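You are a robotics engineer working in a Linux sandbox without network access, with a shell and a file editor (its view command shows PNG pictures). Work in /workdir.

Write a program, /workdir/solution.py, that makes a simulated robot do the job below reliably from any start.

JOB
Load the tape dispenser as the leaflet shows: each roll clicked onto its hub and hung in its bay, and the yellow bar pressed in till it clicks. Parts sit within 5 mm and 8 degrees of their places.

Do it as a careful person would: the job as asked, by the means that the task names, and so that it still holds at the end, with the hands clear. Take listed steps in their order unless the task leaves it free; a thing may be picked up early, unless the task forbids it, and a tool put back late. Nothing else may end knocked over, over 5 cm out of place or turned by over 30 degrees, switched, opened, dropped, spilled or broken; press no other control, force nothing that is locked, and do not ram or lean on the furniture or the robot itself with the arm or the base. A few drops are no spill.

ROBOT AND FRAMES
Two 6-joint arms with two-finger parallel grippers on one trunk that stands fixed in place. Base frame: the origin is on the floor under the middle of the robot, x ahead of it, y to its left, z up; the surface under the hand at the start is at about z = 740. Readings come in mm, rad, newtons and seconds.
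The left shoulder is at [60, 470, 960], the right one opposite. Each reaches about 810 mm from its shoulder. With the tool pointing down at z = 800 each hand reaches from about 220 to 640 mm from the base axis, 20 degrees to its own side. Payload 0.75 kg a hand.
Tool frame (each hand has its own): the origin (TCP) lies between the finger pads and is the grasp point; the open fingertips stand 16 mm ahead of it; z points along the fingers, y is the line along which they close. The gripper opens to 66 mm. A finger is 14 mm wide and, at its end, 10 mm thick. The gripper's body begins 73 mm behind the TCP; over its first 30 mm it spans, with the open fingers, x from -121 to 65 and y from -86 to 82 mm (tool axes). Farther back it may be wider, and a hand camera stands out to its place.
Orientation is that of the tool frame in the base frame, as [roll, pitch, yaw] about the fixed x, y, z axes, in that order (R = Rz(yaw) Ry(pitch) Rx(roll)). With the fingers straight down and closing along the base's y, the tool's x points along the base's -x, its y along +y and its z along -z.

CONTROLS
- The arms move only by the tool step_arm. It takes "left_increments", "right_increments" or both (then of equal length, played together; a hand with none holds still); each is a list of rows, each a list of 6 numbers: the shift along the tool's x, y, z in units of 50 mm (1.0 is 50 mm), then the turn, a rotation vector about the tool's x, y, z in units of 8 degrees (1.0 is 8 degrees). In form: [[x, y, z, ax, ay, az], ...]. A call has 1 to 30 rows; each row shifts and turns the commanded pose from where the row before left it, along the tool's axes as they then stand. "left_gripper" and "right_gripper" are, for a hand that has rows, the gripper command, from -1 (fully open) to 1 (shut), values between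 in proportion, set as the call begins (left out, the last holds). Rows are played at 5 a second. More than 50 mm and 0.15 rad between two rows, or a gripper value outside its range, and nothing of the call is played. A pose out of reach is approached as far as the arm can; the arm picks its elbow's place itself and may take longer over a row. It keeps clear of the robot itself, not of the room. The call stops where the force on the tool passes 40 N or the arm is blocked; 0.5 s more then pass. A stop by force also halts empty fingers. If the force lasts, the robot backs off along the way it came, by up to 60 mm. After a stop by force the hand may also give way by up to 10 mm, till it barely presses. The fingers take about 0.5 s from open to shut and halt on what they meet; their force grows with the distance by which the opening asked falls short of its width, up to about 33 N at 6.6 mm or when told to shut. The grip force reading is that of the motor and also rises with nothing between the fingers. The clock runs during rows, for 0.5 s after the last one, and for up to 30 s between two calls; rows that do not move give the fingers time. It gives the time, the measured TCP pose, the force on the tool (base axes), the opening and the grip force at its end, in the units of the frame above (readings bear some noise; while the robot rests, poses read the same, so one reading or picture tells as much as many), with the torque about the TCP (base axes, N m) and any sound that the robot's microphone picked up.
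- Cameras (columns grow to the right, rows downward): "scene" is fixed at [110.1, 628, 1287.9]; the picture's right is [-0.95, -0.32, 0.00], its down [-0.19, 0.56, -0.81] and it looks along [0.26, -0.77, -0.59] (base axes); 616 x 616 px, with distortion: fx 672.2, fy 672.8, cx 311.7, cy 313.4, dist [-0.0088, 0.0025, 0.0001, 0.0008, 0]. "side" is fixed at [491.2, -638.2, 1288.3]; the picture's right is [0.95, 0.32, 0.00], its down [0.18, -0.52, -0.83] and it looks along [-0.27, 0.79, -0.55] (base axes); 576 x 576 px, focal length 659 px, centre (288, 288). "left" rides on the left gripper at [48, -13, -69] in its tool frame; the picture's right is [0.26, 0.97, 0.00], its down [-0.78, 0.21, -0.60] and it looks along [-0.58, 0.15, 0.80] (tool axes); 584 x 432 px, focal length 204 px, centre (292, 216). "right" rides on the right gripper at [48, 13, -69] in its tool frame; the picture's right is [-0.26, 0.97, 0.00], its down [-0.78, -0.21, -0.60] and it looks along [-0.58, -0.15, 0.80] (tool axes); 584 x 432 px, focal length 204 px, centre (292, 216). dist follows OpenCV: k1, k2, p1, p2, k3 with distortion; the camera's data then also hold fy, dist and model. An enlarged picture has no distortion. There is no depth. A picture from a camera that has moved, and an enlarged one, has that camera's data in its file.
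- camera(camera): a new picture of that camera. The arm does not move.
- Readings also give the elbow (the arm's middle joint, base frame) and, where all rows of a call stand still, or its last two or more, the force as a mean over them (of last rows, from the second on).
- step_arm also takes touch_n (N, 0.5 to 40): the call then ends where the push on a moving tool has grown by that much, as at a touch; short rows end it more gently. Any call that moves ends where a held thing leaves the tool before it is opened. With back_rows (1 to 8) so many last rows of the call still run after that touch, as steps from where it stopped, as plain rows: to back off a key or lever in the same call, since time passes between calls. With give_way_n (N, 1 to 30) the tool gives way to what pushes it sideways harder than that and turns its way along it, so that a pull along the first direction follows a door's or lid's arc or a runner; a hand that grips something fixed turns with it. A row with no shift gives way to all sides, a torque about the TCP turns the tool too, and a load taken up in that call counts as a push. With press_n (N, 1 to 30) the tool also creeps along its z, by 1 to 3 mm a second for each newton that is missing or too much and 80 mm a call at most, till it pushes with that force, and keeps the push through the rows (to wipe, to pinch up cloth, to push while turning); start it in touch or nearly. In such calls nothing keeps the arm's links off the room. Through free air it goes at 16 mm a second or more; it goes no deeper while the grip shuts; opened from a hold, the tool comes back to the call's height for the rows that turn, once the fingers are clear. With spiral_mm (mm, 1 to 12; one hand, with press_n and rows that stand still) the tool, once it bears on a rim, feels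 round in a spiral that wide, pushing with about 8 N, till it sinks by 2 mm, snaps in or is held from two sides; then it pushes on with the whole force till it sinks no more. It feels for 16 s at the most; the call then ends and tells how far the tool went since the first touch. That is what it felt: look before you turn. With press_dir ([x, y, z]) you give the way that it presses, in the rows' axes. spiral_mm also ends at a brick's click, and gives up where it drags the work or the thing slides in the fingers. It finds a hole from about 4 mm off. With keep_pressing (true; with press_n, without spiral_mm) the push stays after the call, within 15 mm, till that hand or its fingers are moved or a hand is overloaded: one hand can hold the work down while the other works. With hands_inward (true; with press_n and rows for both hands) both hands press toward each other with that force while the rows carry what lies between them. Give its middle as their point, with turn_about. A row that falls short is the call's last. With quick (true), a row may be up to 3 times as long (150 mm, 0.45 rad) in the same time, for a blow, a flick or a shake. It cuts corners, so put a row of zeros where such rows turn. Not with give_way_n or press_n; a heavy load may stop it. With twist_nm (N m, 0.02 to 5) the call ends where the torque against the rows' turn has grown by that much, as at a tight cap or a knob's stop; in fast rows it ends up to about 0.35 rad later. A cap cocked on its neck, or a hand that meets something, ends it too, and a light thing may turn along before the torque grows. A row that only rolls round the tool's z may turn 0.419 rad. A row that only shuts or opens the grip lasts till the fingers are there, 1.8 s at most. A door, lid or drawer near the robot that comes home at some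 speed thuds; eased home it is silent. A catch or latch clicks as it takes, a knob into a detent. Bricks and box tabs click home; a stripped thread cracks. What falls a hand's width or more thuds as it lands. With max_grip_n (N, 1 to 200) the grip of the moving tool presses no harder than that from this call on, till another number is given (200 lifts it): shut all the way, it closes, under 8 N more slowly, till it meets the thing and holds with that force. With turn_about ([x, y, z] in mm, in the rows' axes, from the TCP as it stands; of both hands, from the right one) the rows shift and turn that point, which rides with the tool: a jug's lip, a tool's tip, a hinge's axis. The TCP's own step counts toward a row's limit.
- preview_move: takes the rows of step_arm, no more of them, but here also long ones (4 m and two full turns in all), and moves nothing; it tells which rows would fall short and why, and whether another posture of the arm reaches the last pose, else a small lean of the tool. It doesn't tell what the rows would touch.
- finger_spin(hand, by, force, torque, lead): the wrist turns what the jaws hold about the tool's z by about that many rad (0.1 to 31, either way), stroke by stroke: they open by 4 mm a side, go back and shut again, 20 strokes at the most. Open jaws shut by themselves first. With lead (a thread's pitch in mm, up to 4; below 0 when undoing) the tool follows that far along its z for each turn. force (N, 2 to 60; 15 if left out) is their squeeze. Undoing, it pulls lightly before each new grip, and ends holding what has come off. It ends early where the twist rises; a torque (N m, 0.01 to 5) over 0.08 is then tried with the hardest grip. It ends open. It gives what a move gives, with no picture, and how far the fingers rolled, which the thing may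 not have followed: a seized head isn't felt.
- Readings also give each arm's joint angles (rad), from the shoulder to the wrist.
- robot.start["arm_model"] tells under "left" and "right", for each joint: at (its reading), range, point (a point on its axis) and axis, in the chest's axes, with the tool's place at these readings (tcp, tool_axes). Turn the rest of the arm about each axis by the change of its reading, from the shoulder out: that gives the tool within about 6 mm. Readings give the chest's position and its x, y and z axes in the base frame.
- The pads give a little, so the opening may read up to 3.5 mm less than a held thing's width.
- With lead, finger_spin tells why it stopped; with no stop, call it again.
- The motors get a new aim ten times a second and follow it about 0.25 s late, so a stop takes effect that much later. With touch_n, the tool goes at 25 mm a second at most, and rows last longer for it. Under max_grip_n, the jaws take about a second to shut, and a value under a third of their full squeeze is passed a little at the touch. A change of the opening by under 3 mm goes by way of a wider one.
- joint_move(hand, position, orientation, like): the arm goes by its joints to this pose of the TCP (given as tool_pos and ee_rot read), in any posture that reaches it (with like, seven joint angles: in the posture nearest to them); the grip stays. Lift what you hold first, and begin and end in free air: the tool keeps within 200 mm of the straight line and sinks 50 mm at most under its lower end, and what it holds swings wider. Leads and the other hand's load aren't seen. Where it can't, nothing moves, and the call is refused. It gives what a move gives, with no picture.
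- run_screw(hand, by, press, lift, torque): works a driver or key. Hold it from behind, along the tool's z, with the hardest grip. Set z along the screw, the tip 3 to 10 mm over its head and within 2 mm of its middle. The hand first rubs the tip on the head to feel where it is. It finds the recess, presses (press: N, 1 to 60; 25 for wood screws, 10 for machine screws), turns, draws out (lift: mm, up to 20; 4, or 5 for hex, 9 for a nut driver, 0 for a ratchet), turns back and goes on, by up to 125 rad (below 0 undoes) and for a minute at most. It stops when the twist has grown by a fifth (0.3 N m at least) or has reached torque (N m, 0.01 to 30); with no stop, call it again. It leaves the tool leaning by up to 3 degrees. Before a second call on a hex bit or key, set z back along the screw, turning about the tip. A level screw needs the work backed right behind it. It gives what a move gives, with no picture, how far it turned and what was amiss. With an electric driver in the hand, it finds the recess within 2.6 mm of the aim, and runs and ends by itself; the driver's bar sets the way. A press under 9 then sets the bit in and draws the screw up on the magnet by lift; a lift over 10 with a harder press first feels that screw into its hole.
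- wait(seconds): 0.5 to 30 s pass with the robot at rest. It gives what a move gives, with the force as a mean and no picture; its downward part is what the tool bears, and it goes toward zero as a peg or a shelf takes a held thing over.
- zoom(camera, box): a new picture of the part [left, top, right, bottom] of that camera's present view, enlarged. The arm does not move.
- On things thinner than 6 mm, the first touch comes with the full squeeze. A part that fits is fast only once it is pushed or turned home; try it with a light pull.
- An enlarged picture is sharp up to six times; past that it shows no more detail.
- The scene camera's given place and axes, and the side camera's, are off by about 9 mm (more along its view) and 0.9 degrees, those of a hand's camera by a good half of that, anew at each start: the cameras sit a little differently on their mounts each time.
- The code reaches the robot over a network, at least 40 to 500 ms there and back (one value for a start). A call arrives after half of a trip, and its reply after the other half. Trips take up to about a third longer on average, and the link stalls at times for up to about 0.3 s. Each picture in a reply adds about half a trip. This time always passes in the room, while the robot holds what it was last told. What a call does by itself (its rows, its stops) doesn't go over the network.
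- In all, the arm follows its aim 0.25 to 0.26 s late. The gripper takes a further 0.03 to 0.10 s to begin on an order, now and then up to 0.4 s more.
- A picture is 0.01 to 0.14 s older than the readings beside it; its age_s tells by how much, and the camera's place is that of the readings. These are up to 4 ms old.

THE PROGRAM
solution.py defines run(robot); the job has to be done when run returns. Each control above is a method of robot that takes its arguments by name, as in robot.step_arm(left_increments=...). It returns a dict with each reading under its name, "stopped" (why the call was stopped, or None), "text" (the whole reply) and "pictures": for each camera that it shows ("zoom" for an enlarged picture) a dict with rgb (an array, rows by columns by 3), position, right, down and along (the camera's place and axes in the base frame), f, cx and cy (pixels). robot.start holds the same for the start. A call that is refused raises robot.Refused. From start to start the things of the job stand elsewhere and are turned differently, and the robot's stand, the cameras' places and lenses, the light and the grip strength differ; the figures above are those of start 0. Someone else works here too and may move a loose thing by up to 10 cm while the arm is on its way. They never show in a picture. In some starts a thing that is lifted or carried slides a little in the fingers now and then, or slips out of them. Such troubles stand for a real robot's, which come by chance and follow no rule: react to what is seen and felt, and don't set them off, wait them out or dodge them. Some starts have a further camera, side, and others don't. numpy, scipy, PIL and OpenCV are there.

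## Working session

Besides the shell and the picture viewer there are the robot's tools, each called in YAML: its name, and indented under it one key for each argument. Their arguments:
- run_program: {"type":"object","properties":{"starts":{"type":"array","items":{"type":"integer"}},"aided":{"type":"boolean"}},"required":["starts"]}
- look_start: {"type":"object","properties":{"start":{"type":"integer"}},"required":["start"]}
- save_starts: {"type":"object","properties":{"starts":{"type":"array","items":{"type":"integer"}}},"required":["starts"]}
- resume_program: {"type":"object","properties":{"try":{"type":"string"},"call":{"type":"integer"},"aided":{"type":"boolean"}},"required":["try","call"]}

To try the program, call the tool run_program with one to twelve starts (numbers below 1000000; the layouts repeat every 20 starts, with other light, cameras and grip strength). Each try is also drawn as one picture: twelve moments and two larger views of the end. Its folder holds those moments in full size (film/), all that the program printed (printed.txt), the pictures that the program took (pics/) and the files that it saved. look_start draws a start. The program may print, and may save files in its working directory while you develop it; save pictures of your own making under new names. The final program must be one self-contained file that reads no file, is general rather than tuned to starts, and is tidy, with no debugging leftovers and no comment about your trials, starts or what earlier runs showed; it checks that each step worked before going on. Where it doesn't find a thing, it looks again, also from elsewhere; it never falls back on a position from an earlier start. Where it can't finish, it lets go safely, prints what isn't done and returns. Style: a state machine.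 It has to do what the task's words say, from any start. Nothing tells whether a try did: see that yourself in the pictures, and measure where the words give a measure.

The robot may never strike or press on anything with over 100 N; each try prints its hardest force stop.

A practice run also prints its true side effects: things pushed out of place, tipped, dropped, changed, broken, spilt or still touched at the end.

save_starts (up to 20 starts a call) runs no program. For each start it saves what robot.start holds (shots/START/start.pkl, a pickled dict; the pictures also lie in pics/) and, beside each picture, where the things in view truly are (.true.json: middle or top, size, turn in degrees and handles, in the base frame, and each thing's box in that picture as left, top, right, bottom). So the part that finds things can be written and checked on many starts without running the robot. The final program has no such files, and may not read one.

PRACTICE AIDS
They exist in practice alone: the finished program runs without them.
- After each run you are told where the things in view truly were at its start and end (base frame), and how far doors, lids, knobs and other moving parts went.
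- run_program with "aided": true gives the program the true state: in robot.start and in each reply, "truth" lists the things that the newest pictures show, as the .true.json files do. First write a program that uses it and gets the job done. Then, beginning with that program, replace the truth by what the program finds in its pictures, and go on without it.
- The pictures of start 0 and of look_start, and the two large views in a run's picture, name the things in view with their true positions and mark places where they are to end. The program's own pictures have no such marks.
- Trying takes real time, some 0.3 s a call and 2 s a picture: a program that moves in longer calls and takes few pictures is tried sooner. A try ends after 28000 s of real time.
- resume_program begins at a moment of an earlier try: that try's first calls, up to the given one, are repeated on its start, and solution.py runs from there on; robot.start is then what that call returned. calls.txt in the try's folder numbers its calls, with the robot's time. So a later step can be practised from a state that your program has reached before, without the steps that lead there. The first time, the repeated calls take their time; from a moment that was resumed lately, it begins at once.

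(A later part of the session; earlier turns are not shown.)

```bash
cd /workdir; cat src/50_eyes.py src/60_motion.py
```

```text
# ---------------------------------------------------------------- looking

RESTING = (1.0, 1.0, 0.2, 0.002, 0.002, 0.02)
SHIFTED = (40.0, 40.0, 0.2, 0.002, 0.002, 0.4)
GRASPED = (2.5, 2.5, 2.5, 0.05, 0.05, 0.05)
ASKEW = (7.0, 7.0, 7.0, 0.15, 0.15, 0.15)
ROUGH = (7.0, 7.0, 6.0, 0.03, 0.03, 0.07)
ENOUGH_SHOWING = 0.2


class Eyes:
    """Takes pictures with the hand cameras and keeps the world up to date."""

    def __init__(self, robot, world, room, fingers):
        self.robot, self.world, self.room, self.fingers = robot, world, room, fingers
        self.arms, self.things = room.arms, room.things

    def view(self, arm, picture):
        """A whole picture, which also gives the camera's colour balance."""
        arm.whole = View(picture, colour_gains(picture))
        return arm.whole

    def snap(self, arm):
        for each in self.arms:
            self.world.drift(each)
        return self.view(arm, self.robot.camera(camera=arm.side)['pictures'][arm.side])

    def close_up(self, arm, targets):
        """An enlarged picture of shapes, each given with its pose in the camera's frame and its leeway in mm."""
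        size, pixels = arm.whole.size, []
        for shape, pose, leeway in targets:
            corners = np.clip(arm.whole.project(carry(pose, shape.corners)), 0, size)
            margin = 8 + leeway * arm.whole.f / norm(pose[:3, 3])
            pixels += [corners.min(0) - margin, corners.max(0) + margin]
        low, high = np.clip(np.min(pixels, 0), 0, size), np.clip(np.max(pixels, 0), 0, size)
        half = size / 2 * np.clip(((high - low) / size).max(), 0.25, 1.0)
        middle = np.clip((low + high) / 2, half, size - half)
        reply = self.robot.zoom(camera=arm.side, box=[int(v) for v in (*(middle - half), *(middle + half))])
        return View(reply['pictures']['zoom'], arm.whole.gains)

    def blockers(self, arm, ignored, tool=None):
        """What may block the arm's camera, with the tool where it is or at another pose."""
        world = self.world
        here = inv(world.camera(arm))
        there = here if tool is None else inv(tool @ world.mount(arm))
        hands = [(hand_shape(each.opening), (here if each is arm else there) @ world.tool(each)) for each in self.arms]
        return hands + [(thing.shape, (here if thing.holder is arm else there) @ world.pose(thing))
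                        for thing in self.things if thing not in ignored and thing.pose is not None]

    def showing(self, arm, thing, tool=None):
        """The share of a thing's outline that is in sight."""
        camera = self.world.camera(arm) if tool is None else tool @ self.world.mount(arm)
        return Outline(arm.whole, thing.shape, inv(camera) @ self.world.pose(thing), self.blockers(arm, [thing], tool), 200).share

    def calibrate(self, arm, view):
        """The fingers in the picture show how the camera sits on the hand. True if they did."""
        self.fingers.shape = fingers_shape(arm.opening)
        self.world.put(self.fingers, self.world.tool(arm), (0.2, 0.1, 0.2, 0.001, 0.001, 0.001), arm)
        expected, covariance = self.world.expect(arm, self.fingers)
        fit = best_fit(view, self.fingers.shape, expected, covariance, [])
        return fit.good and self.world.update(arm, self.fingers, fit, 40)

    def absorb(self, arm, thing, fit, fresh=None):
        """Take in a fit, starting from a fresh pose and spread if given. If it disagrees, then the thing has shifted."""
        world = self.world
        seats = [inv(world.pose(thing)) @ world.pose(rider) for rider in thing.riders]
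        if fresh:
            world.put(thing, *fresh)
        for spread in (np.zeros(6), GRASPED if thing.holder else 3 * np.array(RESTING), ASKEW):
            world.loosen(thing, spread)
            taken = world.update(arm, thing, fit, 35)
            if taken:
                break
        for rider, seat in zip(thing.riders, seats):
            world.put(rider, world.pose(thing) @ seat, GRASPED)
        return taken

    def track(self, arm, view, thing):
        """Fit a thing near where it should be. True if it was seen there."""
        expected, covariance = self.world.expect(arm, thing)
        shape, blockers = thing.shape.held() if thing.holder else thing.shape, self.blockers(arm, [thing])

        def attempt(slack):
            return best_fit(view, shape, expected, covariance + np.diag(thing.variances(slack)), blockers)
        fit = attempt(GRASPED if thing.holder else 2 * np.array(RESTING))
        if not fit.sure:
            second = attempt(ASKEW)
            fit = second if second.coloured and second.quality > fit.quality + 0.04 else fit
        return fit.good and fit.share > ENOUGH_SHOWING / 2 and self.absorb(arm, thing, fit)

    def look(self, arm, things):
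        """Take an enlarged picture of things. Returns those that should be in sight but are not where they were."""
        for each in self.arms:
            self.world.drift(each)
        things = [thing for thing in things if self.showing(arm, thing) > ENOUGH_SHOWING]
        if not things:
            return []
        expectations = [self.world.expect(arm, thing) for thing in things]
        view = self.close_up(arm, [(thing.shape, pose, 3 * math.sqrt(covariance[:3, :3].trace()))
                                   for thing, (pose, covariance) in zip(things, expectations)])
        return [thing for thing in things if not self.track(arm, view, thing)]

    def search(self, arm, view, thing, blockers, fallen):
        """Likely poses of a thing in a whole picture, the best first. One that has fallen may lie anyhow and on anything."""
        camera, shape, favour = self.world.camera(arm), thing.shape, functools.partial(self.room.favour, thing)
        upright = [turn(2, yaw) @ thing.rests[0] for yaw in thing.yaws]
        poses = [pose @ turn(2, spin) for pose in colour_peaks(view, camera, shape, upright, favour, 1) for spin in thing.spins]
        for pose in colour_peaks(view, camera, shape, thing.tumbles, favour, 30) if fallen else []:
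            ray = camera[:3, 3] - carry(pose, shape.middle)
            poses += [shifted(pose, ray / ray[2], height) for height in (0, 35, 70)]
        covariance = np.diag(thing.variances(ASKEW if fallen else ROUGH))
        tries, keep = (1500, 2) if len(poses) < 5 else (600, 1)
        poses += [] if thing.pose is None else [self.world.pose(thing)]
        guesses = sorted((guess for pose in poses
                          for guess in likely_poses(view, shape, inv(camera) @ pose, covariance, blockers, tries, keep)),
                         key=lambda guess: -guess[0])
        fits = [Fit(view, shape, pose, pose, covariance, blockers, Fit.NEAR) for _, pose in guesses[:30 if fallen else 5]]
        fits = sorted((fit for fit in fits if fit.good and fit.share > (0.35 if fallen else 0.6)), key=lambda fit: -fit.quality)
        return [fit.pose for fit in fits]

    def identify(self, arm, thing, poses, blockers, fallen):
        """The best fit in close-ups of a thing at these poses in the camera's frame; None if there is no sure one."""
        camera, shape, worths = self.world.camera(arm), thing.shape, {}
        covariance = np.diag(thing.variances(ASKEW if fallen else np.array(ROUGH) / 2))
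        for pose in poses:
            view = self.close_up(arm, [(shape, pose, 10)])
            fit = best_fit(view, shape, pose, covariance, blockers)
            rivals = [best_fit(view, shape, fit.pose @ twin, covariance, blockers) for twin in thing.twins] if fallen else []
            for each in [fit] + rivals:
                if each.sure and (not fallen or shape.lowest(camera @ each.pose) > TABLE - 14):
                    worths[each] = each.quality - 0.5 * view.mismatch(shape, each.pose)
            if worths and not fallen:
                break
        return max(worths, key=worths.get, default=None)

    def adopt(self, arm, thing, fit):
        """Start afresh on a thing from a fit, taking it to rest on the table where it looks so."""
        pose = self.world.camera(arm) @ fit.pose
        rest = max(thing.rests, key=lambda each: (pose @ inv(each))[2, 2])
        footing, spread = pose @ inv(rest), 3 * np.array(ASKEW)
        if not thing.tumbles or footing[2, 2] > 0.975 and abs(footing[2, 3] - TABLE) < (14 if arm.placed else 40):
            footing[2, 3] = TABLE
            pose, spread = aligned(footing, 2, UP) @ rest, SHIFTED
        return self.absorb(arm, thing, fit, (pose, spread))

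    def detect(self, arm, view, thing, fallen):
        """Search a whole picture for a thing and make sure in a close-up. True if it was found."""
        blockers = self.blockers(arm, [thing, *thing.riders])
        fit = self.identify(arm, thing, self.search(arm, view, thing, blockers, fallen)[:3], blockers, fallen)
        return fit is not None and self.adopt(arm, thing, fit)

    def examine(self, arm, thing):
        """Make sure from close by which way up a fallen thing lies. True if that could be seen."""
        self.snap(arm)
        fit = self.identify(arm, thing, [self.world.expect(arm, thing)[0]], self.blockers(arm, [thing]), True)
        return fit is not None and self.adopt(arm, thing, fit)


# ---------------------------------------------------------------- keeping clear

TIP = move(PAD_X, 0, FINGERTIP)
BODY_BALLS = np.array([(x, y, -79, 5) for x in (-12, 12) for y in (-71, -58, -44, -28, -10, 10, 28, 44, 58, 71)]
                      + [(side * (26 - abs(y) / 7), y, -93, 6) for side in (1, -1) for y in range(-70, 71, 20)]
                      + [(x, y, z, 16) for x, z in ((-76, -122), (-98, -106)) for y in (-10, 10)]
                      + [(-45, 0, -120, 16), (53, 6, -77, 15), (53, -6, -77, 15), (-6, 0, -118, 33), (0, 0, -165, 40)], float)


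def finger_balls(opening):
    return np.array([(x, side * (opening / 2 + y), z, r) for side in (1, -1) for x, y, z, r in (
        (1, 1, 13, 3), (5.5, 1, 13, 3), (-1, 2, 4, 5), (6, 2, 4, 5), (-3, 5, -8, 7), (7, 5, -8, 7), (-7, 9, -22, 11),
        (7, 9, -22, 11), (-15, 11, -42, 15), (14, 11, -42, 15), (-12, 12, -62, 15), (10, 12, -62, 15))])


def ball_gap(some, others):
    near = others[norm(others[:, :3] - some[:, :3].mean(0)) < 450]
    return (cdist(some[:, :3], near[:, :3]) - some[:, 3:] - near[:, 3]).min(initial=99)


class Room:
    """Distances between an arm, with what it holds, and everything else."""

    def __init__(self, world, arms, things):
        self.world, self.arms, self.things = world, arms, things
        self.front, self.back, self.left, self.right = 250.0, 650.0, 400.0, -400.0
        self.stands = []
        self.stand_shape = Shape([lathe([(25, 0), (25, 40)])], tubes=[(-99, 25, 0, STAND_TOP + FLANGE_LOW)])

    def mark_out(self, hubs):
        """The hubs' stands mark the work place: table edge in front, leaflet behind, other things to both sides."""
        places = np.array([self.world.pose(hub)[:3, 3] for hub in hubs])
        self.stands = [move(x, y, TABLE) for x, y, _ in places]
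        self.front, self.back = places[:, 0].max() - 205, places[:, 0].max() + 59
        self.left, self.right = places[:, 1].max() + 105, places[:, 1].min() - 170

    def favour(self, thing, x, y):
        """How likely a thing is to lie at these places."""
        free = (y < self.left) & (y > self.right + 75)
        for other in self.things:
            if other is not thing and other.round and other.pose is not None and other.holder is None:
                middle = carry(self.world.pose(other), other.shape.middle)
                free &= np.hypot(x - middle[0], y - middle[1]) > other.shape.radius + 6
        return (x < self.back + 15) * np.where(free, 1.0, 0.3)

    @staticmethod
    def links(arm, tool, q):
        """Balls (x, y, z, radius) along the upper arm and the forearm."""
        elbow = arm.shoulder + (turn(2, q[0]) @ turn(1, q[1]))[:3, :3] @ arm.UPPER
        wrist = tool[:3, 3] - arm.HAND * tool[:3, 2]
        steps = np.arange(1, 7)[:, None] / 6
        return np.c_[np.vstack([arm.shoulder + (elbow - arm.shoulder) * steps, elbow + (wrist - elbow) * steps]), np.full(12, 45)]

    def arm_balls(self, arm, tool, q, opening):
        hand = np.vstack([finger_balls(opening), BODY_BALLS])
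        return np.vstack([np.c_[carry(tool, hand[:, :3]), hand[:, 3]], self.links(arm, tool, q)])

    def surroundings(self, points):
        x, y, z = (points - (0, 0, TABLE)).T
        leaflet = np.maximum((self.back - x) * 0.88 + z * 0.47, z - 280)
        tall = np.max([self.left + 200 - y, z - 200, 250 - x], 0)
        return np.min([z, leaflet, tall, np.maximum(self.left - y, z - 90), np.maximum(y - self.right, z - 50),
                       np.maximum(x - 200, z - 105)], 0)

    def leeway(self, thing, points):
        """How far points of a thing that lies on the table are from all else."""
        gaps = [other.shape.distance(carry(inv(self.world.pose(other)), points)).min() for other in self.things
                if other is not thing and other.pose is not None]
        gaps += [self.stand_shape.distance(carry(inv(stand), points)).min() for stand in self.stands]
        return min(*gaps, self.back - points[:, 0].max())

    def checker(self, arm, opening, other_arm, cargo=None, touching=()):
        """A function of a tool pose and its joint angles that gives the least gap to anything, in mm.

        The other arm is given as balls. The fingers and the cargo (points in the tool frame) may touch
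        the things named in touching.
        """
        world = self.world
        solids = [(thing.shape, inv(world.pose(thing)), thing in touching) for thing in self.things
                  if thing.pose is not None and thing.holder is not arm and not (thing.holder and thing in touching)]
        solids += [(self.stand_shape, inv(stand), bool(touching)) for stand in self.stands]
        cargo = np.zeros((0, 3)) if cargo is None else cargo
        hand = np.vstack([BODY_BALLS, finger_balls(opening), np.c_[cargo, np.zeros(len(cargo))]])
        body = 12 + len(BODY_BALLS)
        leniency = 1 + 2.0 * (np.arange(12 + len(hand)) >= body) * bool(touching)

        def gap(tool, q, rival=other_arm):
            balls = np.vstack([self.links(arm, tool, q), np.c_[carry(tool, hand[:, :3]), hand[:, 3]]])
            least = min(40, ((self.surroundings(balls[:, :3]) - balls[:, 3]) * leniency).min())
            for shape, into, touched in solids:
                some = balls[:body] if touched else balls
                points = carry(into, some[:, :3])
                near = norm(points - shape.middle) - some[:, 3] < shape.radius + least
                if near.any():
                    least = min(least, (shape.distance(points[near]) - some[near, 3]).min())
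            return min(least, ball_gap(balls[:len(balls) - len(cargo) * bool(touching)], rival))
        return gap

    def route(self, arm, goal):
        """Joint angles to pass on the way to a goal, ending with it; None if no clear way is found."""
        world, start, other = self.world, arm.q, self.arms[1 - self.arms.index(arm)]
        cargo = None if arm.load is None else carry(world.in_hand(arm.load), arm.load.shape.hull)
        checker = self.checker(arm, arm.opening, self.arm_balls(other, world.tool(other), other.q, other.opening), cargo)

        def gap(q):
            return checker(world.tool(arm, q), q)
        ends = [(q, gap(q)) for q in (start, goal)]

        def clear(a, b):
            for t in np.linspace(0, 1, int(np.abs(b - a).max() / 0.05) + 3)[1:-1]:
                q = a + (b - a) * t
                if gap(q) < min(25, *(least - 3 + 60 * np.abs(q - end).max() for end, least in ends)):
                    return False
            return True

        def raised(q, height):
            return world.joints(arm, move(-0.4 * height, 0.4 * height * arm.outward, height) @ world.tool(arm, q), q)
        ways = [[]] + [way for h in (50, 100, 170) for way in
                       ([raised(start, h)], [raised(goal, h)], [raised(start, h), raised(goal, h)])]
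        ways += [[(start + goal) / 2 + RANDOM.normal(size=6) * 0.35 - (0, 0.3, 0, 0, 0, 0)] for _ in range(40)]
        for way in ways:
            if all(q is not None and ((q > arm.LIMITS[:, 0] + 0.05) & (q < arm.LIMITS[:, 1] - 0.05)).all() and gap(q) > 25
                   for q in way) and all(map(clear, [start] + way, way + [goal])):
                return way + [goal]
        return None


# ---------------------------------------------------------------- moving

class Setback(Exception):
    """A step did not work; the job looks at how things stand and goes on from there."""


class Motion:
    """Drives the arms by their joints, making up for the droop and the friction of each."""

    def __init__(self, robot, world, room, arms):
        self.robot, self.world, self.room, self.arms = robot, world, room, arms
        self.clicks, self.popped = 0, False

    def call(self, arm, aim, control, **arguments):
        """Run a control that leaves the arm's motors aiming at these joint angles."""
        reply = control(**arguments)
        for each in self.arms:
            each.read(reply)
        arm.aim = arm.q if reply['stopped'] else aim
        heard = str(reply.get('heard'))
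        self.clicks += 'click' in heard or 'snap' in heard
        self.popped |= 'pop' in heard
        if reply['stopped']:
            raise Setback('the %s arm was stopped: %s' % (arm.side, reply['stopped']))
        for each in self.arms:
            if each.has_lost_load():
                raise Setback('the %s slipped from the %s hand' % (each.load.name, each.side))

    def play(self, arm, aims, still=1, **options):
        poses = [arm.pose(q) for q in (arm.aim, *aims)]
        rows = [(to_twist(inv(a) @ b) / np.repeat([50, math.radians(8)], 3)).tolist() for a, b in zip(poses, poses[1:])]
        self.call(arm, aims[-1], self.robot.step_arm, **{arm.side + '_increments': rows + [[0.0] * 6] * still}, **options)

    def pause(self, arm):
        self.call(arm, arm.aim, self.robot.wait, seconds=0.5)

    def rest(self, arm, **options):
        """Aim the motors so that the arm stays where it is and pushes on nothing."""
        self.play(arm, [(arm.aim + arm.q + arm.droop) / 2, arm.q + arm.droop], 2, **options)

    def grip(self, arm, opening):
        arm.asked = opening
        self.rest(arm, **{arm.side + '_gripper': max(-1.0, 1 - opening / 33)})

    @staticmethod
    def learn(arm, direction):
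        """After a free move each joint lags its aim by its droop and its play."""
        miss = (arm.aim - arm.q - arm.droop - direction * arm.play) * np.abs(direction)
        arm.droop = np.clip(arm.droop + miss * (0.25, 0.35, 0.35, 0.25, 0.25, 0.25), *arm.DROOPS)
        arm.play = np.clip(arm.play + direction * miss * (0.2, 0.35, 0.15, 0.05, 0.03, 0.03), 0.5 * arm.PLAY, 2 * arm.PLAY)

    def swing(self, arm, aim):
        """Turn all joints evenly; where the robot's own planner finds no way, play that move as rows."""
        try:
            self.call(arm, aim, self.robot.joint_move, hand=arm.side, position=arm.pose(aim)[:3, 3].tolist(),
                      orientation=to_angles(arm.pose(aim)), like=np.insert(aim * arm.signs, 2, 0).tolist())
        except self.robot.Refused:
            count = int(np.abs(aim - arm.aim) @ (1.8, 1.8, 1.5, 1, 1, 1) / 0.14) + 1
            aims = np.linspace(arm.aim, aim, count + 1)[1:]
            for first in range(0, count, 25):
                self.play(arm, list(aims[first:first + 25]))

    def travel(self, arm, goal):
        """Go through free air to these joint angles."""
        way = self.room.route(arm, goal)
        if way is None:
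            raise Setback('no clear way for the %s arm' % arm.side)
        for q in way:
            direction = np.sign(q - arm.q)
            self.swing(arm, np.clip(q + arm.droop + direction * arm.play, *arm.LIMITS.T))
            if np.abs(arm.q - q).max() > 0.15:
                raise Setback('the %s arm did not get there' % arm.side)
        self.pause(arm)
        self.learn(arm, direction)

    def step(self, arm, goal, pace=6.0, free=True):
        """Move the tool to a pose nearby, at a pace in mm a row. Returns by how far it missed."""
        q = self.world.joints(arm, goal, arm.q)
        if q is None or np.abs(q - arm.q).max() > 0.8:
            raise Setback('out of reach of the %s arm' % arm.side)
        change, gap = q - arm.q, arm.gap(self.world.tool(arm), goal)
        direction = np.sign(change) * (np.abs(change) > 0.2 * arm.PLAY)
        lead = arm.q + arm.droop + direction * arm.play
        count = min(int(max(norm(gap[:3]), 150 * norm(gap[3:])) / pace) + 1, 28)
        self.play(arm, [lead + change * (k + 1) / count for k in range(count)])
        if free and not arm.is_propped():
            self.learn(arm, direction)
        return norm(arm.gap(self.world.tool(arm), goal) * (1, 1, 1, 40, 40, 40))

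    def glide(self, arm, goal, stride=20.0, pace=6.0):
        """Move the tool along a straight line, correcting after each stride."""
        start = self.world.tool(arm)
        way = to_twist(inv(start) @ goal)
        count, miss = int(max(norm(way[:3]), 150 * norm(way[3:])) / stride) + 1, 0.0
        for k in range(count):
            miss, before = self.step(arm, start @ from_twist(way * (k + 1) / count), pace), miss
            if min(miss, before) > 12 or miss > 5 and arm.is_propped():
                raise Setback('something is in the way of the %s hand' % arm.side)
        return miss

    def settle(self, arm, goal, precision):
        """Glide to a pose and go on correcting until the tool rests close to it, or bears on something just short of it."""
        miss = self.glide(arm, goal, 14.0)
        for attempt in range(10):
            if miss < (5.0 if arm.is_propped() else precision * (1 + 0.1 * attempt)):
                return
            if arm.is_propped():
                break
            miss = self.step(arm, goal)
        raise Setback('the %s hand does not get to its place' % arm.side)

    def lower(self, arm, goal, depth):
        """Lower the load to a goal through a mouth at that height above it; where it catches, try a little to the side."""
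        for nudge in arm.load.nudges:
            end = move(*self.world.pose(arm.load)[:3, :3] @ nudge) @ goal
            self.glide(arm, shifted(end, UP, depth + 8))
            self.step(arm, shifted(end, UP, depth + 3), 3.0)
            for height in np.linspace(depth + 3, 0, int(depth / 5) + 3)[1:]:
                miss = self.step(arm, shifted(end, UP, height), 3.0, free=False)
                if miss > (5 if arm.is_propped() else 8):
                    break
            if miss < 4.5:
                return
        raise Setback('the %s has caught on an edge' % arm.load.name)

    def press(self, arm, force, depth):
        """Push straight down, harder and harder, until something clicks. True if it did."""
        clicks, start = self.clicks, self.world.tool(arm)[:3, 3]
        for level in np.arange(6, force + 0.1, 3):
            levers = arm.slopes(arm.pose, arm.q)[:3] / 1000
            missing = np.clip((level * UP - arm.force) * (0.4, 0.4, 0.9), -6, 6)
            self.play(arm, [arm.aim - missing @ levers / arm.STIFFNESS], 2)
            if self.clicks > clicks or norm(self.world.tool(arm)[:3, 3] - start) > depth:
                break
        self.rest(arm)
        return self.clicks > clicks
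```

```bash
cd /workdir; cat src/70_plans.py
```

```text
# ---------------------------------------------------------------- choosing grips and poses

STAND_OFF, OVER_BAY = 70.0, 100.0
SPARE, WIDE_OPEN = 18.0, 66.0
FLIPS, AROUND = (0.0, math.pi), (-4.0, 4.0)
CRAMPED, MOST_SLIDE = 0.15, 42.0


def pinch(lean, flip, inset=0.0):
    """A tool from above, closing along y and leaning about y; the origin lies on the pads, inset from the tips."""
    return turn(1, lean) @ turn(2, flip) @ DOWN @ inv(TIP) @ move(z=inset)


def optimise(merit, choices, bounds, rounds=20):
    """The highest merit(choice, *values) that differential evolution finds, as (merit, choice, values)."""
    low, high = np.array(bounds, float).T
    size = 4 + 6 * np.count_nonzero(high - low)

    def trial(choice, values):
        return merit(choice, *values), choice, values

    def worth(result):
        return result[0]
    crowds = [sorted((trial(choice, RANDOM.uniform(low, high)) for _ in range(6 * size)), key=worth)[-size:] for choice in choices]
    for generation in range(1, rounds + 1):
        for crowd in crowds:
            for k, (_, choice, values) in enumerate(crowd):
                a, b, leader = (crowd[i][2] for i in (*RANDOM.choice(size, 2, replace=False), -1 - RANDOM.integers(size // 4)))
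                child = values + RANDOM.uniform(0.4, 0.9) * (leader - values + a - b)
                crowd[k] = max(crowd[k], trial(choice, np.clip(child, low, high)), key=worth)
            crowd.sort(key=worth)
        crowds.sort(key=lambda crowd: crowd[-1][0])
        if generation % 7 == 0:
            crowds = crowds[len(crowds) // 2:]
    return crowds[-1][-1]


def axis_turns(most):
    """Rotations that tip a round thing's axis every way, by up to so many degrees."""
    return [turn(2, around) @ turn(1, tip) for tip in degrees(*range(0, most + 1, 18))
            for around in np.linspace(0, 2 * math.pi, 1 + int(17 * math.sin(tip)), endpoint=False)]


class Way:
    """One way to hold a part. In its frame the pads meet at the origin, close along y and come from +z.

    The number where, from -4 to 4, slides that frame along a straight part or turns it about a round one.
    """

    def __init__(self, width, frame, slide=0.0, aside=0.0):
        self.width, self.frame, self.slide, self.aside = width, frame, slide, aside

    def at(self, where):
        return (move(where * self.slide) if self.slide else turn(2, where)) @ self.frame

    def grip(self, flip, lean, where, shallow=0.0, tilt=0.0, skew=0.0):
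        """The tool in the part's frame. With tilt or skew, the part turns to the closing fingers."""
        return (self.at(where) @ move(z=2.5 * abs(math.sin(lean))) @ turn(2, skew) @ turn(0, tilt)
                @ pinch(lean, flip, 5 - shallow) @ move(self.aside))

    def cost(self, lean, where, shallow=0.0, tilt=0.0, skew=0.0):
        return 0.25 * abs(lean) + (where * self.slide / 150) ** 2 + 0.03 * shallow + 0.3 * abs(tilt) + 0.4 * abs(skew)


def rim_way(width, middle):
    return Way(width, move(41, 0, middle) @ turn(1, math.pi / 2) @ turn(2, math.pi / 2))


class Part(Thing):
    """A thing that is carried to its base. Only the first of its ways lets it be put there.

    goal(hold, there) is the tool's pose in the base's frame as it does so, given the tool's pose in the
    part's frame and a number from -4 to 4 for what is left free. nudges are the shifts to try where it catches.
    """

    bounds, stand_off, there_cost = [(-0.8, 0.8), AROUND, (0, 0), (0, 0), (0, 0)], STAND_OFF, 0.0
    nudges = [(0, 0, 0), (0, 0, 0), (1.3, 1.3, 0), (-1.3, -1.3, 0), (1.3, -1.3, 0), (-1.3, 1.3, 0)]


class Dispenser(Part):
    """It is never lifted, but may be slid by its post. slide is the next such move in its own frame, slid their sum."""

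    def __init__(self):
        super().__init__('dispenser', dispenser_shape(), [move()], degrees(0, 45, 90, 135), degrees(*range(0, 360, 12)))
        self.base, self.slide, self.slid = self, move(), np.zeros(3)
        self.ways = [Way(22, move(0, POST_Y, POST_TOP - 7), 5)]

    def goal(self, hold, there):
        return self.slide @ hold


class Bar(Part):
    bounds, placing = [(-0.7, 0.7), AROUND, (0, 3), (-0.5, 0.5), (-0.35, 0.35)], 'set_bar'

    def __init__(self, dispenser):
        shape, faces = bar_shape(), [turn(0, angle) for angle in degrees(0, 90, 180, 270)]
        tumbles = [turn(2, yaw) @ turn(1, pitch) @ face for yaw in degrees(*range(0, 180, 12))
                   for pitch in degrees(0, -20, 20, -40, 40, -65, 65) for face in faces]
        super().__init__('bar', shape, [shape.laid(face) for face in faces], degrees(*range(0, 180, 6)), (0.0,), tumbles,
                         [about((0, 0, 18), face) for face in faces[1:]])
        self.base = dispenser
        self.ways = [Way(width, move(z=18) @ face @ move(z=1), slide)
                     for face, width, slide in zip(faces, (BAR_WIDTH, BAR_HEIGHT - PEG_LENGTH) * 2, (12, 6) * 2)]

    def seat(self, flip=0.0):
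        """The bar, pressed home, in the dispenser's frame."""
        return move(0, POST_Y, POST_TOP - PEG_LENGTH) @ turn(2, flip)

    def goal(self, hold, there):
        return self.seat(math.pi * (there > 0)) @ hold


class Roll(Part):
    placing = 'set_roll'

    def __init__(self, name, radius, width, colour, hub):
        super().__init__(name, roll_shape(radius, width, colour), [move()], tumbles=axis_turns(90))
        self.base, self.width = hub, width
        self.ways = [Way(radius - BORE, move((BORE + radius) / 2, 0, width - 5) @ turn(2, math.pi / 2), aside=PAD_X),
                     rim_way(width, width / 2)]

    def goal(self, hold, there):
        """The roll goes down over its hub until the inner finger is nearly on the drum."""
        lowest = carry(hold, [(-2, 0, FINGERTIP), (8.5, 0, FINGERTIP)])[:, 2].min()
        return move(z=FLANGE_HIGH + self.width + 3 - lowest) @ turn(2, there) @ hold

    def thumbs(self, lean, flip):
        """The wide open fingers with their tips on the roll's upper face."""
        return move(26 - 4 * math.tanh(9 * lean), 0, self.width + 5 * abs(math.sin(lean))) @ pinch(lean, flip)


class Reel(Part):
    """A roll clicked onto its hub. It hangs at the dispenser's x; side is +1 where its flange faces -x."""

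    stand_off, there_cost, placing = OVER_BAY, 0.06, 'hang_reel'
    nudges = [(0, 0, along) for along in (0, 1.5, -1.5, 3, -3)]

    def __init__(self, name, radius, width, colours, dispenser, x, side):
        shape = hub_shape(width, colours, radius)
        over = about(shape.middle, turn(0, math.pi))
        super().__init__(name, shape, [move(z=STAND_TOP)], tumbles=axis_turns(180), twins=[over])
        self.base, self.radius, self.x, self.side = dispenser, radius, x, side
        axle = move(z=FLANGE_HIGH + width + 7)
        self.ways = [rim_way(width + 1, shape.middle[2] - 0.5), Way(2 * AXLE, axle), Way(2 * AXLE, over @ axle)]

    def seat(self, lean=0.0):
        """The hung reel in the dispenser's frame, its x axis leaning from the vertical about the axle."""
        return (move(self.x, SEAT_Y, SEAT_Z) @ turn(0, lean) @ turn(1, self.side * math.pi / 2)
                @ turn(2, math.pi * (self.side > 0)) @ move(*-self.shape.middle))

    def goal(self, hold, there):
        return move(0.5 * self.side) @ self.seat(0.24 * there) @ turn(2, -math.atan2(-hold[1, 2], -hold[0, 2])) @ hold


class Bay:
    """What goes into one bay: at first a hub and a roll, later the reel that they make."""

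    def __init__(self, label, hub_label, radius, width, colours, dispenser, x, side):
        self.hub = Thing(hub_label + ' hub', hub_shape(width, colours[1:]), [move(z=STAND_TOP)])
        self.roll = Roll(label + ' roll', radius, width, colours[0], self.hub)
        self.reel = Reel(label + ' reel', radius, width, colours, dispenser, x, side)
        self.parts, self.clicks, self.presses = [self.hub, self.roll], 0, 0


class Planner:
    """Rates poses by how easily an arm reaches them and how much room they leave."""

    def __init__(self, world, room, arms, parked):
        self.world, self.room, self.arms, self.parked = world, room, arms, parked
        self.failures = []

    def other(self, arm):
        return self.arms[1 - self.arms.index(arm)]

    def is_parked(self, arm):
        return np.abs(arm.q - self.parked[arm]).max() < 0.15

    def checker(self, arm, opening, cargo=None, touching=()):
        """Gaps for one arm while the other is parked."""
        other = self.other(arm)
        rival = self.room.arm_balls(other, other.pose(self.parked[other]), self.parked[other], 66)
        return self.room.checker(arm, opening, rival, cargo, touching)

    def rate(self, arm, gap, pose, back=UP, depth=STAND_OFF):
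        """Merit (above 0 if it can be done, 1 at best) and joint angles of a pose that is entered from its back."""
        overreach = arm.overreach(pose)
        if overreach > -1:
            return -0.5 - overreach / 100, None
        q = max(arm.solve(pose), key=lambda angles: arm.ease(angles) - 0.2 * abs(angles[3]))
        read = pose @ inv(self.world.tool(arm, q)) @ arm.pose(q)
        ease = 1.0
        for at in (shifted(read, back, depth), read):
            if arm.overreach(at) > -1:
                return -0.5 - arm.overreach(at) / 100, None
            near = min(arm.solve(at), key=lambda angles: np.abs(angles - q).sum())
            ease = min(ease, arm.ease(near), 3 - 3 * np.abs(near - q).max())
        merit = min(ease, gap(pose, near) / 18) if ease > -0.3 else ease
        if merit > 0 and back[2] < 0.95:
            merit = min(merit, gap(shifted(pose, back, depth), near) / 18)
        if merit <= 0:
            return merit / 3, near
        repeats = sum(norm(arm.gap(failed, pose) * (1, 1, 1, 60, 60, 60)) < 25 for failed in self.failures)
        return math.sqrt(merit) * (1 - 0.04 * abs(q[3]) - 0.02 * abs(q[5])) * 0.6 ** max(repeats - 1, 0), near

    def placing(self, arm, part):
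        """A function of a hold and of where it goes that rates the placing of a part."""
        gap, base = self.checker(arm, part.ways[0].width + 13, touching=[part, part.base]), self.world.pose(part.base)

        def merit(hold, there):
            return self.rate(arm, gap, base @ part.goal(hold, there), UP, part.stand_off)[0] - part.there_cost * abs(there)
        return merit

    def best_place(self, arm, part):
        """How well and where an arm can place the part as it holds it now."""
        worth, _, (there,) = optimise(self.placing(arm, part), [inv(self.world.in_hand(part))], [AROUND], 6)
        return worth, there

    def best_holds(self, arm, part):
        """How well an arm could place a part, and with what lean, for each flip of the hand."""
        way, placing = part.ways[0], self.placing(arm, part)

        def merit(flip, lean, there):
            return placing(way.grip(flip, lean, 0), there) - way.cost(lean, 0)
        leans = (0, 0) if isinstance(part, Reel) else part.bounds[0]
        return [(worth, flip, how[0]) for worth, flip, how in (optimise(merit, [flip], [leans, AROUND], 6) for flip in FLIPS)]

    def best_grip(self, part):
        """Worth, arm, way, flip and the rest of a grip: one that also places the part, or else one to hand it over."""
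        lying = self.world.pose(part)
        ways = [way for way in part.ways if max((lying @ way.at(where))[2, 2] for where in range(-3, 4)) > 0.5]
        gaps = {(arm, way): self.checker(arm, way.width + SPARE, touching=[part]) for arm in self.arms for way in ways}
        placing = {arm: self.placing(arm, part) for arm in self.arms}

        def picking(arm, way, flip, lean, where, shallow, tilt, skew):
            frame = lying @ way.at(where)
            worth = self.rate(arm, gaps[arm, way], lying @ way.grip(flip, lean, where, shallow, tilt, skew), frame[:3, 2])[0]
            if worth > 0 and skew:
                turned = carry(frame @ turn(2, skew) @ inv(way.at(where)), part.shape.hull)
                worth = min(worth, max(self.room.leeway(part, turned) / 6 + 0.3, 0.5 - 10 * abs(skew)))
            return worth - 0.5 * (1 - frame[2, 2])

        def direct(choice, there, *how):
            (arm, way, flip), worth = choice, picking(*choice, *how)
            return (min(worth, placing[arm](way.grip(flip, *how[:3]), there)) if worth > 0 else worth) - way.cost(*how)

        def indirect(choice, *how):
            (arm, way, _), worth = choice, picking(*choice, *how) - choice[1].cost(*how)
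            return max(min(worth, able[self.other(arm)]), 0.4 * min(worth, able[arm])) + 0.1 * worth
        rounds, best = 35 if part.ways[0].slide else 20, (-math.inf,)
        if part.ways[0] in ways:
            worth, choice, how = optimise(direct, list(itertools.product(self.arms, ways[:1], FLIPS)), [AROUND, *part.bounds], rounds)
            best = (worth, choice, how[1:]) if worth + choice[1].cost(*how[1:]) > 0 else best
        if best[0] < 0.25:
            able = {arm: max(self.best_holds(arm, part))[0] for arm in self.arms}
            other = optimise(indirect, list(itertools.product(self.arms, ways, FLIPS)), part.bounds, rounds)
            best = other if other[0] > best[0] + 0.25 else best
        return (best[0], *best[1], best[2])

    def best_slide(self, dispenser, part, least):
        """The shift of the dispenser that leaves the best grip on a part; None if no grip is worth at least so much."""
        here, best = dispenser.pose, None
        for place in circle(MOST_SLIDE, 0, 12):
            dispenser.pose = move(*(place - dispenser.slid)) @ here
            pose = self.world.pose(dispenser)
            if pose[0, 3] > self.room.front + 55 and self.room.leeway(dispenser, carry(pose, dispenser.shape.hull)) > 6:
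                worth = self.best_grip(part)[0]
                if worth > least:
                    least, best = worth, place - dispenser.slid
        dispenser.pose = here
        return best

    def entry(self, arm, gap, pose, back=UP, depth=STAND_OFF):
        """The joint angles from which a pose is entered."""
        merit, q = self.rate(arm, gap, pose, back, depth)
        q = self.world.joints(arm, shifted(pose, back, depth), q) if merit > 0 else None
        if q is None:
            raise Setback('the %s arm cannot reach that far' % arm.side)
        return q

    def viewpoint(self, arm, target, distance):
        """Joint angles for a steep view of a point, in the part of the picture that the fingers leave free."""
        heading, gap = math.atan2(*(target - arm.shoulder)[1::-1]), self.checker(arm, arm.opening)
        eye = move(0.16 * distance - arm.mount[0, 3], 0, -arm.mount[2, 3] - distance)

        def pose(lean):
            return move(*target) @ turn(2, heading) @ turn(1, -lean) @ turn(2, -heading) @ DOWN @ eye
        best = max(np.linspace(0, 1, 21), key=lambda lean: self.rate(arm, gap, pose(lean), UP, 0)[0] - 0.4 * lean)
        return self.entry(arm, gap, pose(best), UP, 0)
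```

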